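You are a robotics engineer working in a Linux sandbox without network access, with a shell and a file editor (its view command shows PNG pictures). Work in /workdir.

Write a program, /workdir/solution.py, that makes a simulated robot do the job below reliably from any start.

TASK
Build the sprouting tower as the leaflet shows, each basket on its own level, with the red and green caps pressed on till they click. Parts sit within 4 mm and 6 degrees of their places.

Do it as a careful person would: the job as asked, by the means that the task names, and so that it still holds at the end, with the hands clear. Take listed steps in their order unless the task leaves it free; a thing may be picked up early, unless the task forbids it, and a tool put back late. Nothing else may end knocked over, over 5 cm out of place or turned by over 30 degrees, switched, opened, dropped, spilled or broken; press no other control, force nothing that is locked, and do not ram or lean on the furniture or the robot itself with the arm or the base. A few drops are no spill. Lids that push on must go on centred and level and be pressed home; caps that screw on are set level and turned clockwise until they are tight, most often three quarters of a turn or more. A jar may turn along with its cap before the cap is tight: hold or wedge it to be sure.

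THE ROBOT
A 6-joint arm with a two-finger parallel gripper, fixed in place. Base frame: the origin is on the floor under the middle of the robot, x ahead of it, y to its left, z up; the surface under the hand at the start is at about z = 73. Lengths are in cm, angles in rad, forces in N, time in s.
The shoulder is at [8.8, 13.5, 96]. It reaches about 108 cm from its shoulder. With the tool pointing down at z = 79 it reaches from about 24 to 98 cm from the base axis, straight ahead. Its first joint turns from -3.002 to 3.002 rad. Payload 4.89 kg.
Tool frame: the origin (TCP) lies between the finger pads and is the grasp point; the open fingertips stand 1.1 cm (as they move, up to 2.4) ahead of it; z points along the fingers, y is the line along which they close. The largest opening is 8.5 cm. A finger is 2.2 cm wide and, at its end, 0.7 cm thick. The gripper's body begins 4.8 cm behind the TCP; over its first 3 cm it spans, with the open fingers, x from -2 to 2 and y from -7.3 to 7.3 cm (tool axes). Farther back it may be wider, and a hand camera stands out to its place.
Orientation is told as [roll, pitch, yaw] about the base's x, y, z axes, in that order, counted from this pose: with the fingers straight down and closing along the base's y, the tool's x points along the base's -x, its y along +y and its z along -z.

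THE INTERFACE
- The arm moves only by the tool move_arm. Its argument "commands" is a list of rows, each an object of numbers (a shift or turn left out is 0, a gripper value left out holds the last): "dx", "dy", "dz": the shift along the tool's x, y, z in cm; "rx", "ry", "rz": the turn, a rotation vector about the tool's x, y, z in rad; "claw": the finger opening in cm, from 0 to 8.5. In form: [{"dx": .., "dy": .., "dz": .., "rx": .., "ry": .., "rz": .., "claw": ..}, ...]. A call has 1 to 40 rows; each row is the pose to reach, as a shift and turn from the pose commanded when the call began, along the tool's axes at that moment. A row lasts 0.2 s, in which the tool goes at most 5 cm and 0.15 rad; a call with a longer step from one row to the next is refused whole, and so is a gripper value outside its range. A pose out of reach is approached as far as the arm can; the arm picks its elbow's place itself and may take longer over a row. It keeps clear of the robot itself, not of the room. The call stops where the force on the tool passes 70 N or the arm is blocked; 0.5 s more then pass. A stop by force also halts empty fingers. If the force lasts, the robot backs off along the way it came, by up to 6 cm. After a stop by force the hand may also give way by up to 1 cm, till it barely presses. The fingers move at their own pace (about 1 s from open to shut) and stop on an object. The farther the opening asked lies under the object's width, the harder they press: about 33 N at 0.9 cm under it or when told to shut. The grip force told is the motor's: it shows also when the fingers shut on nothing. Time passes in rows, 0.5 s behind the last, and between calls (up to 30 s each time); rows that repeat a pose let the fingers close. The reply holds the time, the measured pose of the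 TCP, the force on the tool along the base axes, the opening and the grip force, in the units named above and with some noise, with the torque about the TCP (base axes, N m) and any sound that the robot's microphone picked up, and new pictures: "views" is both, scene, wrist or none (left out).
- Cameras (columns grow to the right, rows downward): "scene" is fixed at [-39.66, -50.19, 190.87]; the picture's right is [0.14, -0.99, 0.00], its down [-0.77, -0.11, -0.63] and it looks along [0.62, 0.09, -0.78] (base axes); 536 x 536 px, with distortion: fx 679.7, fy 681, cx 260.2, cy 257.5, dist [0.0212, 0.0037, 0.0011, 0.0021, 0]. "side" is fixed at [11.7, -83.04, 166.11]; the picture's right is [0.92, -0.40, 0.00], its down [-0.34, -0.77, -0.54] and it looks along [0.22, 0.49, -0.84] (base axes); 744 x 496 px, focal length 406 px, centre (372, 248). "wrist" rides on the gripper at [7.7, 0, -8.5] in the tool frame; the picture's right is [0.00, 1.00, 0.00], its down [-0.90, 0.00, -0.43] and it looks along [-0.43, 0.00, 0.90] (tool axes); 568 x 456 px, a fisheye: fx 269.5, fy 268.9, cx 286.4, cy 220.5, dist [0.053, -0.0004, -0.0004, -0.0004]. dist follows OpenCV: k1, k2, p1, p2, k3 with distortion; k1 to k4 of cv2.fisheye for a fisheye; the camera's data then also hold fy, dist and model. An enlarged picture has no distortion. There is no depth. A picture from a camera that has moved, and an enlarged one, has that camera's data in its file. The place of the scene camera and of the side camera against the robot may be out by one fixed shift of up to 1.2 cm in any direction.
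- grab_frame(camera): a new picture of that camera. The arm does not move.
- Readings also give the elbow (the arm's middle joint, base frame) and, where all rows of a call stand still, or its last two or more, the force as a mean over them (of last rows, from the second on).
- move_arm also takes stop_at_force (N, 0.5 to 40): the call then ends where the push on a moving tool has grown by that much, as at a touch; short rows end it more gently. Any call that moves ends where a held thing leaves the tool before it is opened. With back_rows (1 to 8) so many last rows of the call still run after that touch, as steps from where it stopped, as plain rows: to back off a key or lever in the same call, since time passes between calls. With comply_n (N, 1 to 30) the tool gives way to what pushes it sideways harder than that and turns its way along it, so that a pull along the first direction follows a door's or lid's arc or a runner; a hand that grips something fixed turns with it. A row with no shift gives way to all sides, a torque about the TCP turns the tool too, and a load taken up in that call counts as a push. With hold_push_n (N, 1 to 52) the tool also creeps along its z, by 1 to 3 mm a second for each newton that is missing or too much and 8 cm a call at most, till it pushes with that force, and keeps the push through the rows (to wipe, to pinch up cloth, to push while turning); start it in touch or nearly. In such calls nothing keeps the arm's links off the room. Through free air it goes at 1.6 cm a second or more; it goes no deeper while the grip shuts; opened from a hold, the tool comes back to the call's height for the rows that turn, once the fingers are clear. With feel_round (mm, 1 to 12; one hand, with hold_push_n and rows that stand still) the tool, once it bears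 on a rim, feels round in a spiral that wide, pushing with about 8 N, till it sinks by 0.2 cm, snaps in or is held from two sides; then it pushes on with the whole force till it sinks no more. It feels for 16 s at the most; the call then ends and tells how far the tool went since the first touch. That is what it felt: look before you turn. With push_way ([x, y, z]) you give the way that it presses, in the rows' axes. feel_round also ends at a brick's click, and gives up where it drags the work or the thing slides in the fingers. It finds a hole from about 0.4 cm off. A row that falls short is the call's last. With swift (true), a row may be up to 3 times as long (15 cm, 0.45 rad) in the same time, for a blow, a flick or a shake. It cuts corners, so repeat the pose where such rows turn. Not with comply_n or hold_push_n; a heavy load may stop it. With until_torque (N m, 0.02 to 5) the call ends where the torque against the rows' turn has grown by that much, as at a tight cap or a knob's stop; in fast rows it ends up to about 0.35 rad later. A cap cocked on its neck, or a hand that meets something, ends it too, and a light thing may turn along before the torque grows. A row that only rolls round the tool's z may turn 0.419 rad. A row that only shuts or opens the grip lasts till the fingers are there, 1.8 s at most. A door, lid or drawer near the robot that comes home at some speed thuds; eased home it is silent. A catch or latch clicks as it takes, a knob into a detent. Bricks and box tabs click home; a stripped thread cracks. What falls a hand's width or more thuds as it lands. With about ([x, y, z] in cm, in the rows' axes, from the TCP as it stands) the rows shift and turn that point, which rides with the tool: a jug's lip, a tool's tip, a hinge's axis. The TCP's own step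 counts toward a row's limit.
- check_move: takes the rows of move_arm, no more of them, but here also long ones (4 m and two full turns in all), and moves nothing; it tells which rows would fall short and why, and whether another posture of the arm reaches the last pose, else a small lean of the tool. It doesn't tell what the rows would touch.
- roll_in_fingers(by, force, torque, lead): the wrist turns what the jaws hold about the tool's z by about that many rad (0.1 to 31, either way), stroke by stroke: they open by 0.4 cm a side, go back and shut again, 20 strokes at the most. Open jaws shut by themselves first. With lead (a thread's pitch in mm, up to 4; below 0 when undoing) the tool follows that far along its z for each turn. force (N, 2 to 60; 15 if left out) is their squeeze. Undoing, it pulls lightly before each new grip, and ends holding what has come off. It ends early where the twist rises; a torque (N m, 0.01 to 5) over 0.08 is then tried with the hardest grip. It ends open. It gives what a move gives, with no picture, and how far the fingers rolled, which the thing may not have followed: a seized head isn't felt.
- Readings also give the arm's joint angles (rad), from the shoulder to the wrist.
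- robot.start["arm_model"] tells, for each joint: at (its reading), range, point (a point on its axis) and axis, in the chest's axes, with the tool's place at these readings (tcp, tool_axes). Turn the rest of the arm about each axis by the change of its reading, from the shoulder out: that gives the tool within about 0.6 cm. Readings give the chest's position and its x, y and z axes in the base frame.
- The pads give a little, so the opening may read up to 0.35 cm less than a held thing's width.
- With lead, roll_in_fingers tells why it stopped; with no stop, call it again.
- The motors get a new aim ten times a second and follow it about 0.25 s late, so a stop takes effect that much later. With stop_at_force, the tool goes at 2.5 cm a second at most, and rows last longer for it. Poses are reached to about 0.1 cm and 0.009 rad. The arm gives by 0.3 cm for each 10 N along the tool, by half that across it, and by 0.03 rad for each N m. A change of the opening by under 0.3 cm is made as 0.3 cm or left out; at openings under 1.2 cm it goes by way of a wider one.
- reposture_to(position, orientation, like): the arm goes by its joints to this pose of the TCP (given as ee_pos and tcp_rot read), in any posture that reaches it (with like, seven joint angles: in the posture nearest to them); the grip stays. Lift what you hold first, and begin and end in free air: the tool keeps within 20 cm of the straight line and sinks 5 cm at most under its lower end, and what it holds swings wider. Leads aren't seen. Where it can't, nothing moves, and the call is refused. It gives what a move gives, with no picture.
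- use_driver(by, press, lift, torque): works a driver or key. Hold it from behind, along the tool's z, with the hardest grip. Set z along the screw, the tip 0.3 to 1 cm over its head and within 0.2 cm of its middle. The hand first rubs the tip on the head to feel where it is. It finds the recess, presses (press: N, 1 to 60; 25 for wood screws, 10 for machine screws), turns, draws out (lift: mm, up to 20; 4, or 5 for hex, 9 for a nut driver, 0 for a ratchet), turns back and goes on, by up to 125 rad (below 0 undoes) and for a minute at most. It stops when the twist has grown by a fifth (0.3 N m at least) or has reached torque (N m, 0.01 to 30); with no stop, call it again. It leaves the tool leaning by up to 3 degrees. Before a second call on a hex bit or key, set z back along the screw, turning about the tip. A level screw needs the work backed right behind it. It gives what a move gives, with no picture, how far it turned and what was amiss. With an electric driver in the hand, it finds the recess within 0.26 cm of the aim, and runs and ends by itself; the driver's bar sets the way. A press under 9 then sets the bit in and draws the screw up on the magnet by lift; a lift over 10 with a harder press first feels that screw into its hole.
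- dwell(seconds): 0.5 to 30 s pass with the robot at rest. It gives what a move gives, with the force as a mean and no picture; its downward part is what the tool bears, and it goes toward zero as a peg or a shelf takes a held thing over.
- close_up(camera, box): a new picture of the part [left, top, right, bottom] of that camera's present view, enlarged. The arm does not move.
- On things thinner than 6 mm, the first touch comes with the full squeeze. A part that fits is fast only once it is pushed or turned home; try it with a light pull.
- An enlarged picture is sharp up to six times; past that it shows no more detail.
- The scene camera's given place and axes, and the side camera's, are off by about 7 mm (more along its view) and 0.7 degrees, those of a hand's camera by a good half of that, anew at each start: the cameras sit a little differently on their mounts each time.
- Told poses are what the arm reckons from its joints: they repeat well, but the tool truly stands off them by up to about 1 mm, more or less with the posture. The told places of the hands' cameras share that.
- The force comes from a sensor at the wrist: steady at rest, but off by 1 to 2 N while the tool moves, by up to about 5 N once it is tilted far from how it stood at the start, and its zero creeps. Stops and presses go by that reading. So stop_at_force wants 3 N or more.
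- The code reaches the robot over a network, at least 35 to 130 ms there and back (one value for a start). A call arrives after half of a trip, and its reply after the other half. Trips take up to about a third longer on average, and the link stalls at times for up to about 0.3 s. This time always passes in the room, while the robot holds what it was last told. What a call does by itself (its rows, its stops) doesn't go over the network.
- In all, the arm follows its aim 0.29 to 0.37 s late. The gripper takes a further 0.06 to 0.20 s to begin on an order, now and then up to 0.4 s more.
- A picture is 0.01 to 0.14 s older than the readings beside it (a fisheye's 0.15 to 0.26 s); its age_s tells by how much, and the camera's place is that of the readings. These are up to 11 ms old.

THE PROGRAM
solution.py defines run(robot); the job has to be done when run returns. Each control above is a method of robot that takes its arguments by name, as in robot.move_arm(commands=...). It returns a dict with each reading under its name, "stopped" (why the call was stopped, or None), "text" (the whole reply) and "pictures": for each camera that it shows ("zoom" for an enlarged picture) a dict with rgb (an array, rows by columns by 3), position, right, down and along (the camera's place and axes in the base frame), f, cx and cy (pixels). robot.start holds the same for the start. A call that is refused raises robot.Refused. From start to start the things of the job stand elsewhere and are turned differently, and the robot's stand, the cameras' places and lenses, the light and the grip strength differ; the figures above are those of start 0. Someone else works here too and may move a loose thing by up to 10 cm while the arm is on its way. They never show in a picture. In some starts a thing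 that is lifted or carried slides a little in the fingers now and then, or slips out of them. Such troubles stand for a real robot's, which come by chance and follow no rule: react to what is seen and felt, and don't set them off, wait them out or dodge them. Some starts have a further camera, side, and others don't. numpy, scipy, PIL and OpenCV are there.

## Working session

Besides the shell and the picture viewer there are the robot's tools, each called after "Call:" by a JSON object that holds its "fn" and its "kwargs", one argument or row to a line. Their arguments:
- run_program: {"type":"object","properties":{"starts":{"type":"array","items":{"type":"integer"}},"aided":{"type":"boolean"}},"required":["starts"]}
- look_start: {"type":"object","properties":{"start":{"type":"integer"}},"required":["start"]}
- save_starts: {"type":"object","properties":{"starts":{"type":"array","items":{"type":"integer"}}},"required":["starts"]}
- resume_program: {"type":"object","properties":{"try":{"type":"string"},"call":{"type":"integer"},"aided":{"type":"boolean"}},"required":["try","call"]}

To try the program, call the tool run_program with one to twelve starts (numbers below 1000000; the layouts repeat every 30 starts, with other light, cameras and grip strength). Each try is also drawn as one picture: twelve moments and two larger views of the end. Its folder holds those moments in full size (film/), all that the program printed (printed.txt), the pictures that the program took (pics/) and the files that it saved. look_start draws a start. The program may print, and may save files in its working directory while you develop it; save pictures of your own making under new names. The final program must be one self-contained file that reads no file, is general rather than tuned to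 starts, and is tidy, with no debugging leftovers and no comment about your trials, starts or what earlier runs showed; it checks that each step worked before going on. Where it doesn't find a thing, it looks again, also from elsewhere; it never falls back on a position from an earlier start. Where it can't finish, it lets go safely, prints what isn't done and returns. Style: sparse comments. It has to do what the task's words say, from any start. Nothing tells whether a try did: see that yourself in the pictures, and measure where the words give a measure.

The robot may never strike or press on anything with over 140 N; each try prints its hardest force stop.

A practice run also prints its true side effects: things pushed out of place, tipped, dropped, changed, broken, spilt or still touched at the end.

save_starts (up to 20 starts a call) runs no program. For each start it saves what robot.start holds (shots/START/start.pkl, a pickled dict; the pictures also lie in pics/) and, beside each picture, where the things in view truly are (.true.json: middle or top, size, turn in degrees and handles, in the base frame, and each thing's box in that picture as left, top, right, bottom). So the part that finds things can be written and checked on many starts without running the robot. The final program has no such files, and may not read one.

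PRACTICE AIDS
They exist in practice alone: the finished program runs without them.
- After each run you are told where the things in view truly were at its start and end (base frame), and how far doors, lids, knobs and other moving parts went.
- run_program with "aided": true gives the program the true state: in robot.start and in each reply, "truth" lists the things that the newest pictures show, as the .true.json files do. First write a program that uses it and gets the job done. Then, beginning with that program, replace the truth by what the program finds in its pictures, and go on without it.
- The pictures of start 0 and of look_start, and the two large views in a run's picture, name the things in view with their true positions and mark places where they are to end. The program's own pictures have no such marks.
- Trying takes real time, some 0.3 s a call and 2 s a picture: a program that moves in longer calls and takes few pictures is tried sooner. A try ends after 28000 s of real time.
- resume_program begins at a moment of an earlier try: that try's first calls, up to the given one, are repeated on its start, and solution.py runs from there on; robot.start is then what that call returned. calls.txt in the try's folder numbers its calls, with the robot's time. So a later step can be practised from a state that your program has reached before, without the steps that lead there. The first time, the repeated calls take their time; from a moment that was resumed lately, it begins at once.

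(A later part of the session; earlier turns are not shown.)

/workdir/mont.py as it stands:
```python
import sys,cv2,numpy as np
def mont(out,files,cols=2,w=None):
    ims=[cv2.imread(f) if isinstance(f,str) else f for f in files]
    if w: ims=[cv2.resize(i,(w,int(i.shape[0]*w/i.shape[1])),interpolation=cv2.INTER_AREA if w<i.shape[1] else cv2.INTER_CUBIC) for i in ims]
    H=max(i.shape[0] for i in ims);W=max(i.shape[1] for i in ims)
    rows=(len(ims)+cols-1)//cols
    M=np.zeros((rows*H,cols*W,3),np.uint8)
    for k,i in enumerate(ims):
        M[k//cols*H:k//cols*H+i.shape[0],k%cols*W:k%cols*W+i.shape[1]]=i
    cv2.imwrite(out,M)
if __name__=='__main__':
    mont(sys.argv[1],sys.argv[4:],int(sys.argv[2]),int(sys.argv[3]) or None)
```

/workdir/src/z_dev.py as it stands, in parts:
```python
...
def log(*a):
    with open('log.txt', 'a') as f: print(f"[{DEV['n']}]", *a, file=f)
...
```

Call:
{"fn": "run_program", "kwargs": {
  "starts": [4,5,6,7],
  "aided": true
}}

```text
start 4: the program ran to its end; ended at 1145 s after 660 calls; force stops 0; side effects: none; picture: runs/011_start4/film.png
truly, at the start (base frame, cm): sprouting tower base middle [61.8, -28.5, 75.3], turned 54.0 degrees; wheatgrass basket middle [44.4, -69.2, 76.3], turned 120.0 degrees; long post middle [70.5, -9.2, 79.1], turned -132.0 degrees; long post middle [74.5, -12.9, 79.1], turned -132.0 degrees; long post middle [74.2, -5.1, 79.1], turned -132.0 degrees; sprouting dish middle [86.9, 0.2, 74.6], turned -132.0 degrees; red cabbage basket middle [46.6, -39.6, 76.3], turned 118.0 degrees; short post middle [105.2, -9.8, 78.0], turned -132.0 degrees; short post middle [101.1, -6.1, 78.0], turned -132.0 degrees; short post middle [101.5, -13.8, 78.0], turned -132.0 degrees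; sprouting dish middle [89.2, -19.5, 74.6], turned -132.0 degrees; wheat grain basket middle [55.8, -58.6, 76.3], turned -6.0 degrees; clear dome middle [32.3, -50.6, 77.7], turned -145.0 degrees; siphon cap middle [54.5, -44.9, 74.4], turned -144.0 degrees; siphon cap middle [47.4, -51.9, 74.4], turned 56.0 degrees; post cap middle [44.9, -56.3, 74.5], turned -114.0 degrees
truly, at the end (base frame, cm): sprouting tower base middle [61.8, -28.5, 75.3], turned 54.0 degrees; wheatgrass basket middle [61.9, -28.5, 77.2], turned 114.0 degrees; long post middle [68.3, -25.6, 81.8], turned 177.0 degrees; long post middle [61.2, -35.5, 81.8], turned -108.0 degrees; long post middle [56.1, -24.4, 81.8], turned -138.0 degrees; sprouting dish middle [61.8, -29.8, 86.1], turned 174.0 degrees; red cabbage basket middle [61.9, -28.4, 88.2], turned 112.0 degrees; short post middle [61.2, -35.6, 90.5], turned -92.0 degrees; short post middle [68.3, -25.6, 90.5], turned 162.0 degrees; short post middle [56.1, -24.4, 90.5], turned -153.0 degrees; sprouting dish middle [61.7, -29.8, 93.7], turned 174.0 degrees; wheat grain basket middle [61.9, -28.5, 95.8], turned 3.0 degrees; clear dome middle [61.9, -28.4, 97.2], turned -136.0 degrees; siphon cap middle [61.9, -28.5, 86.6], turned 98.0 degrees; siphon cap middle [61.9, -28.5, 94.2], turned 121.0 degrees; post cap middle [61.2, -35.6, 94.8], turned -168.0 degrees
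[563] found tower [ 61.9 -28.6  73. ] 0.425
[570] found tower [ 61.91 -28.6   73.  ] 0.424
[577] found tower [ 61.89 -28.6   73.  ] 0.422
[577] TROUBLE in line_up the green cap could not be lined up with its seat
[585] found tower [ 61.88 -28.59  73.  ] 0.421
[592] found tower [ 61.89 -28.6   73.  ] 0.423
[599] found tower [ 61.88 -28.57  73.  ] 0.422
[599] TROUBLE in line_up the green cap could not be lined up with its seat
[607] found tower [ 61.89 -28.6   73.  ] 0.423
[614] found tower [ 61.89 -28.6   73.  ] 0.422
[621] found tower [ 61.88 -28.59  73.  ] 0.422
[621] TROUBLE in line_up the green cap could not be lined up with its seat
[645] found tower [ 61.88 -28.59  73.  ] 0.422
real 1621 steps done 17

start 5: the program ran to its end; ended at 971 s after 591 calls; force stops 0; side effects: none; picture: runs/011_start5/film.png
truly, at the start (base frame, cm): sprouting tower base middle [52.1, -35.5, 75.3], turned -16.0 degrees; wheatgrass basket middle [30.7, -72.6, 76.3], turned 62.0 degrees; long post middle [58.6, -13.0, 79.1], turned -138.0 degrees; long post middle [62.3, -17.1, 79.1], turned -138.0 degrees; long post middle [62.7, -9.4, 79.1], turned -138.0 degrees; sprouting dish middle [74.0, -3.8, 74.6], turned -51.0 degrees; red cabbage basket middle [28.6, -47.8, 76.3], turned -137.0 degrees; short post middle [93.1, -16.9, 78.0], turned -138.0 degrees; short post middle [89.4, -12.8, 78.0], turned -138.0 degrees; short post middle [89.0, -20.6, 78.0], turned -138.0 degrees; sprouting dish middle [76.3, -25.1, 74.6], turned -138.0 degrees; wheat grain basket middle [44.3, -65.2, 76.3], turned -110.0 degrees; clear dome middle [15.8, -60.5, 77.7], turned -137.0 degrees; siphon cap middle [39.7, -56.7, 74.4], turned -3.0 degrees; siphon cap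 middle [26.3, -56.9, 74.4], turned 153.0 degrees; post cap middle [35.1, -58.8, 74.5], turned 179.0 degrees
truly, at the end (base frame, cm): sprouting tower base middle [52.1, -35.5, 75.3], turned -16.0 degrees; wheatgrass basket middle [52.0, -35.5, 77.2], turned 62.0 degrees; long post middle [54.0, -28.7, 81.8], turned -154.0 degrees; long post middle [57.0, -40.6, 81.8], turned -94.0 degrees; long post middle [45.2, -37.3, 81.8], turned -138.0 degrees; sprouting dish middle [52.5, -34.3, 86.1], turned -16.0 degrees; red cabbage basket middle [52.1, -35.5, 88.2], turned -123.0 degrees; short post middle [57.0, -40.7, 90.5], turned -140.0 degrees; short post middle [54.1, -28.8, 90.5], turned -153.0 degrees; short post middle [45.2, -37.3, 90.5], turned -153.0 degrees; sprouting dish middle [53.0, -36.5, 93.7], turned -136.0 degrees; wheat grain basket middle [52.1, -35.6, 95.8], turned -111.0 degrees; clear dome middle [52.1, -35.6, 97.2], turned -138.0 degrees; siphon cap middle [52.1, -35.6, 94.2], turned 62.0 degrees; siphon cap middle [52.1, -35.6, 86.6], turned 134.0 degrees; post cap middle [45.2, -37.3, 94.8], turned -92.0 degrees
[547] found tower [ 52.13 -35.62  73.  ] 1.293
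[554] found tower [ 52.16 -35.62  73.  ] 1.293
[561] found tower [ 52.14 -35.62  73.  ] 1.293
[561] TROUBLE in line_up the green cap could not be lined up with its seat
[569] found tower [ 52.14 -35.6   73.  ] 1.294
[576] found tower [ 52.15 -35.61  73.  ] 1.293
real 1267 steps done 17

start 6: the program ran to its end; ended at 1403 s after 789 calls; force stops 0; side effects: none; picture: runs/011_start6/film.png
truly, at the start (base frame, cm): sprouting tower base middle [54.8, -33.5, 75.3], turned -167.0 degrees; wheatgrass basket middle [38.5, -74.0, 76.3], turned -135.0 degrees; long post middle [64.0, -14.4, 79.1], turned -135.0 degrees; long post middle [67.9, -18.3, 79.1], turned -135.0 degrees; long post middle [67.9, -10.5, 79.1], turned -135.0 degrees; sprouting dish middle [80.8, -5.7, 74.6], turned -135.0 degrees; red cabbage basket middle [36.5, -46.1, 76.3], turned -135.0 degrees; short post middle [98.7, -16.4, 78.0], turned -135.0 degrees; short post middle [94.7, -12.5, 78.0], turned -135.0 degrees; short post middle [94.8, -20.3, 78.0], turned -135.0 degrees; sprouting dish middle [82.3, -25.5, 74.6], turned -135.0 degrees; wheat grain basket middle [50.0, -60.2, 76.3], turned 142.0 degrees; clear dome middle [29.3, -56.8, 77.7], turned -43.0 degrees; siphon cap middle [42.6, -63.5, 74.4], turned -45.0 degrees; siphon cap middle [34.8, -64.0, 74.4], turned -22.0 degrees; post cap middle [45.2, -67.4, 74.5], turned -110.0 degrees
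truly, at the end (base frame, cm): sprouting tower base middle [54.8, -33.5, 75.3], turned -167.0 degrees; wheatgrass basket middle [54.7, -33.4, 77.2], turned -136.0 degrees; long post middle [60.0, -28.7, 81.8], turned -167.0 degrees; long post middle [56.4, -40.4, 81.8], turned -107.0 degrees; long post middle [48.0, -31.4, 81.8], turned -136.0 degrees; sprouting dish middle [55.1, -34.8, 86.1], turned -167.0 degrees; red cabbage basket middle [54.7, -33.5, 88.2], turned -136.0 degrees; short post middle [56.4, -40.5, 90.5], turned -151.0 degrees; short post middle [60.0, -28.7, 90.5], turned -168.0 degrees; short post middle [48.0, -31.4, 90.5], turned -152.0 degrees; sprouting dish middle [55.0, -34.8, 93.7], turned -167.0 degrees; wheat grain basket middle [54.7, -33.5, 95.8], turned 140.0 degrees; clear dome middle [54.7, -33.6, 97.2], turned -44.0 degrees; siphon cap middle [54.7, -33.5, 94.2], turned 100.0 degrees; siphon cap middle [54.8, -33.5, 86.6], turned 88.0 degrees; post cap middle [45.2, -67.4, 74.5], turned -110.0 degrees
[472] TROUBLE in pick the fingers missed the green cap
[475] lost green cap [ 43.93 -48.8   74.5 ]
[475] TROUBLE in inspect the green cap is not where it was
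[482] took in [('green cap', [35.0, -45.9, 74.5], 1.6)]
[521] found tower [ 54.76 -33.5   73.  ] 0.75
[528] found tower [ 54.77 -33.5   73.  ] 0.749
[535] found tower [ 54.78 -33.5   73.  ] 0.75
[535] TROUBLE in line_up the green cap could not be lined up with its seat
[559] found tower [ 54.78 -33.5   73.  ] 0.749
[566] found tower [ 54.77 -33.5   73.  ] 0.749
[573] found tower [ 54.76 -33.49  73.  ] 0.749
[573] TROUBLE in line_up the green cap could not be lined up with its seat
[581] found tower [ 54.76 -33.5   73.  ] 0.75
[588] found tower [ 54.75 -33.5   73.  ] 0.748
[595] found tower [ 54.77 -33.5   73.  ] 0.75
[595] TROUBLE in line_up the green cap could not be lined up with its seat
[603] found tower [ 54.75 -33.52  73.  ] 0.749
[610] found tower [ 54.77 -33.5   73.  ] 0.749
[617] found tower [ 54.76 -33.49  73.  ] 0.75
[617] TROUBLE in line_up the green cap could not be lined up with its seat
[641] found tower [ 54.76 -33.49  73.  ] 0.749
[648] found tower [ 54.76 -33.51  73.  ] 0.749
[655] found tower [ 54.76 -33.49  73.  ] 0.748
[655] TROUBLE in line_up the green cap could not be lined up with its seat
[663] found tower [ 54.77 -33.5   73.  ] 0.749
[670] found tower [ 54.76 -33.51  73.  ] 0.749
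[677] found tower [ 54.78 -33.51  73.  ] 0.749
[677] TROUBLE in line_up the green cap could not be lined up with its seat
[685] found tower [ 54.77 -33.5   73.  ] 0.749
[692] found tower [ 54.77 -33.5   73.  ] 0.75
[699] found tower [ 54.76 -33.5   73.  ] 0.749
[699] TROUBLE in line_up the green cap could not be lined up with its seat
[723] found tower [ 54.77 -33.5   73.  ] 0.75
[730] found tower [ 54.77 -33.5   73.  ] 0.749
[737] found tower [ 54.76 -33.51  73.  ] 0.749
[737] TROUBLE in line_up the green cap could not be lined up with its seat
[745] found tower [ 54.77 -33.51  73.  ] 0.749
[752] found tower [ 54.76 -33.49  73.  ] 0.75
[759] found tower [ 54.75 -33.5   73.  ] 0.75
[759] TROUBLE in line_up the green cap could not be lined up with its seat
[767] found tower [ 54.76 -33.51  73.  ] 0.749
[774] found tower [ 54.75 -33.51  73.  ] 0.749
[781] found tower [ 54.75 -33.5   73.  ] 0.749
[781] TROUBLE in line_up the green cap could not be lined up with its seat
Stopped: the green cap could not be lined up with its seat. Not done: green cap, green cap, green cap.
real 1990 steps done 14

start 7: the program ran to its end; ended at 918 s after 599 calls; force stops 0; side effects: none; picture: runs/011_start7/film.png
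truly, at the start (base frame, cm): sprouting tower base middle [37.1, -22.6, 75.3], turned -139.0 degrees; wheatgrass basket middle [22.4, -61.8, 76.3], turned 129.0 degrees; long post middle [47.3, -2.9, 79.1], turned -135.0 degrees; long post middle [51.2, -6.8, 79.1], turned -135.0 degrees; long post middle [51.2, 1.0, 79.1], turned -135.0 degrees; sprouting dish middle [64.1, 5.7, 74.6], turned -135.0 degrees; red cabbage basket middle [16.5, -35.4, 76.3], turned 7.0 degrees; short post middle [81.9, -5.0, 78.0], turned -135.0 degrees; short post middle [78.0, -1.2, 78.0], turned -135.0 degrees; short post middle [78.0, -8.9, 78.0], turned -135.0 degrees; sprouting dish middle [65.0, -14.8, 74.6], turned -135.0 degrees; wheat grain basket middle [31.7, -51.2, 76.3], turned -131.0 degrees; clear dome middle [2.9, -52.8, 77.7], turned 180.0 degrees; siphon cap middle [23.7, -47.8, 74.4], turned 33.0 degrees; siphon cap middle [8.7, -44.0, 74.4], turned 167.0 degrees; post cap middle [17.0, -47.9, 74.5], turned 104.0 degrees
truly, at the end (base frame, cm): sprouting tower base middle [37.1, -22.6, 75.3], turned -139.0 degrees; wheatgrass basket middle [37.2, -22.5, 77.2], turned 126.0 degrees; long post middle [39.4, -15.9, 81.8], turned -154.0 degrees; long post middle [41.8, -27.9, 81.8], turned -79.0 degrees; long post middle [30.2, -23.9, 81.8], turned -153.0 degrees; sprouting dish middle [38.0, -23.6, 86.1], turned -139.0 degrees; red cabbage basket middle [37.1, -22.6, 88.2], turned 3.0 degrees; short post middle [41.9, -28.0, 90.5], turned 131.0 degrees; short post middle [39.4, -15.9, 90.5], turned 176.0 degrees; short post middle [30.2, -24.0, 90.5], turned -109.0 degrees; sprouting dish middle [38.0, -23.6, 93.7], turned -139.0 degrees; wheat grain basket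 middle [37.2, -22.6, 95.8], turned -137.0 degrees; clear dome middle [37.2, -22.6, 97.2], turned 176.0 degrees; siphon cap middle [37.2, -22.6, 94.2], turned -126.0 degrees; siphon cap middle [37.2, -22.6, 86.6], turned -155.0 degrees; post cap middle [39.4, -15.9, 94.8], turned 177.0 degrees
[321] moved yellow basket [ 31.66 -51.3   76.47] [ 23.28 -54.76  76.28]
real 1204 steps done 17
```

```bash
cd /workdir && grep -v "] check" runs/011_start6/log.txt | sed -n '/^\[46[0-9]\]/,/^\[475\]/p' | cut -c1-170 | head -16; grep "fit line_up" runs/011_start6/log.txt | sed -n '15,17p' | cut -c1-120; python - <<'E'
import re,glob,numpy as np
for f in sorted(glob.glob('runs/011*/log.txt')):
    o=[]; L=[]
    for l in open(f):
        if m:=re.match(r'\[(\d+)\]  TRUE hold ([a-z ]+) slid \[(.*?)\] left \[(.*?)\] tilt (\S+) est (\S+)',l):
            s,e=(np.array(m[i].split(),float) for i in (3,4)); L.append(e)
            if np.abs(s).max()>.25 or np.abs(e).max()>.25 or abs(float(m[5])-float(m[6]))>2: o.append(f'{m[1]} {m[2]} {s} {e} {m[5]}/{m[6]}')
    print(f[5:15],len(L),np.abs(L).mean(0).round(2),*o,sep=' | ')
E
c=$(grep "fit line_up" runs/011_start6/log.txt | sed -n '15p' | sed 's/.*view //'); c2=$(grep "fit line_up" runs/011_start5/log.txt | tail -3 | head -1| sed 's/.*view //'); python mont.py tmp/a.png 4 400 runs/011_start6/o0$c.jpg runs/011_start5/o0$c2.jpg $(ls runs/011_start6/o046[0-9].jpg | tail -1) runs/011_start6/o0475.jpg
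```

```text
[517]  fit line_up long post 8 0.76 [ 59.95 -28.7   76.2 ] d [-0.02 -0.01  0.  ] [0.  0.  0.3] view 517
[524]  fit line_up long post 8 0.76 [ 59.94 -28.71  76.2 ] d [-0.02 -0.04  0.  ] [0.  0.  0.3] view 524
[531]  fit line_up long post 8 0.76 [ 59.93 -28.69  76.2 ] d [-0.03 -0.02  0.  ] [0.  0.  0.3] view 531
011_start4 | 30 | [0.08 0.07 0.07]
011_start5 | 19 | [0.07 0.03 0.05]
011_start6 | 17 | [0.05 0.04 0.04]
011_start7 | 18 | [0.08 0.04 0.05]ls: cannot access 'runs/011_start6/o046[0-9].jpg': No such file or directory
```

View /workdir/tmp/a.png

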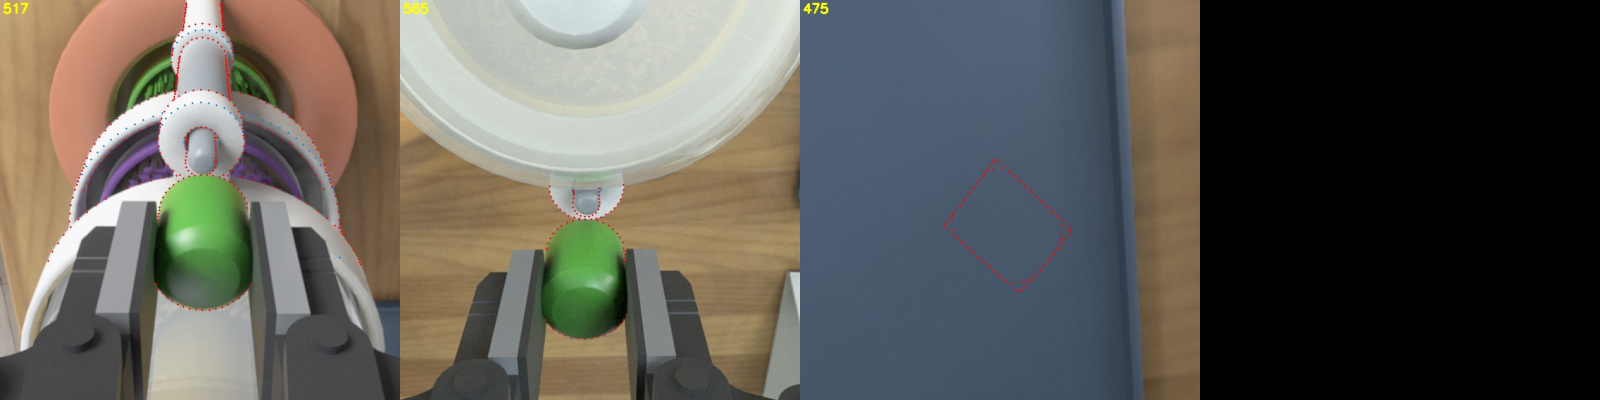

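```bash
cd /workdir && grep -v "] check" runs/011_start6/log.txt | sed -n '/=== state saved; tower 14/,/^\[483\]/p' | cut -c1-170 | head -24; grep -c "] check" runs/011_start*/log.txt; for s in 4 5 7; do grep -c check_move runs/011_start$s/calls.txt; done; grep "=== state" runs/011_start7/log.txt | awk '{printf "%s:%s ", $1,$NF}'
```

```text
[410] === state saved; tower 14 dome real 848 sim 661.5
[412]  fit study green cap 1 0.88 [ 42.71 -48.66  74.55] d [ 0.04  0.05 -0.  ] [ 0.  0. -0.] view 412
[412]  fit study green cap 1 0.45 [ 45.11 -48.79  74.55] d [0.04 0.05 0.  ] [-0.  0. -0.] view 412
[439] move 4.0 t 670.1 [ 47.34 -53.19  83.36] F [-0.2, 0.6, 0.6] w 3.96 0.1 
[442]  fit study green cap 1 0.77 [ 42.73 -48.75  74.47] d [ 0.02 -0.08 -0.03] [0.  0.  0.2] view 442
[442]  fit study green cap 1 0.48 [ 45.11 -48.85  74.53] d [-0.   -0.06  0.03] [-0.   0.   0.1] view 442
[470] move {'stop_at_force': 5} t 681.0 [ 43.91 -49.5   76.97] F [0.2, 0.9, 0.2] w 3.96 0.1 
[471] move 1.5 t 682.5 [ 43.91 -49.5   76.97] F [0.0, 0.9, 0.1] w 1.48 0.0 
[472] move 4.0 t 684.0 [ 43.91 -49.5   76.97] F [0.1, 0.7, 0.3] w 3.96 0.0 
[472] TROUBLE in pick the fingers missed the green cap
[475]  fit study green cap 1 0.00 [ 42.73 -48.74  74.5 ] d [0. 0. 0.] [0. 0. 0.] view 475
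[475]  fit study green cap 1 0.00 [ 45.13 -48.85  74.5 ] d [0. 0. 0.] [0. 0. 0.] view 475
[475] lost green cap [ 43.93 -48.8   74.5 ]
[475] TROUBLE in inspect the green cap is not where it was
[480]  TRUE lost green cap [([45.2, -67.4, 74.5], 90)]
[482]  fit study green cap 1 0.92 [ 33.85 -45.65  74.49] d [0.04 0.04 0.01] [ 0.  -0.  -0.7] view 482
[482]  fit study green cap 1 0.56 [ 35.91 -46.04  74.49] d [-0.27  0.02  0.01] [-0.  -0.  -0.5] view 482
[482] took in [('green cap', [35.0, -45.9, 74.5], 1.6)]
[484]  fit study green cap 1 0.92 [ 33.83 -45.64  74.5 ] d [-0.02  0.01  0.  ] [ 0.  -0.   0.1] view 484
[484]  fit study green cap 1 0.56 [ 35.89 -46.03  74.51] d [-0.32  0.01  0.01] [-0.  -0.   0.2] view 484
[488] move 3.6 t 703.9 [ 38.07 -50.64  83.34] F [-0.4, 0.3, 0.7] w 3.56 0.0 
[491]  fit study green cap 1 0.82 [ 33.9  -45.65  74.52] d [0.07 0.   0.02] [0. 0. 0.] view 491
[491]  fit study green cap 1 0.50 [ 36.2  -46.08  74.52] d [0.   0.   0.02] [-0.  0.  0.] view 491
[496] move {'stop_at_force': 5} t 713.4 [ 36.34 -46.13  76.41] F [-0.6, 1.5, 1.7] w 3.56 0.1 
runs/011_start4/log.txt:3
runs/011_start5/log.txt:3
runs/011_start6/log.txt:0
runs/011_start7/log.txt:0
171
162
184
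[29]:92.2 [48]:128.3 [66]:158.3 [84]:188.9 [102]:219.0 [121]:250.7 [169]:325.9 [188]:356.9 [206]:390.4 [224]:424.2 [242]:458.7 [261]:490.5 [317]:572.1 [340]:609.4 [360]:647.5 [407]:724.9 [539]:839.2 [598]:915.6 
```

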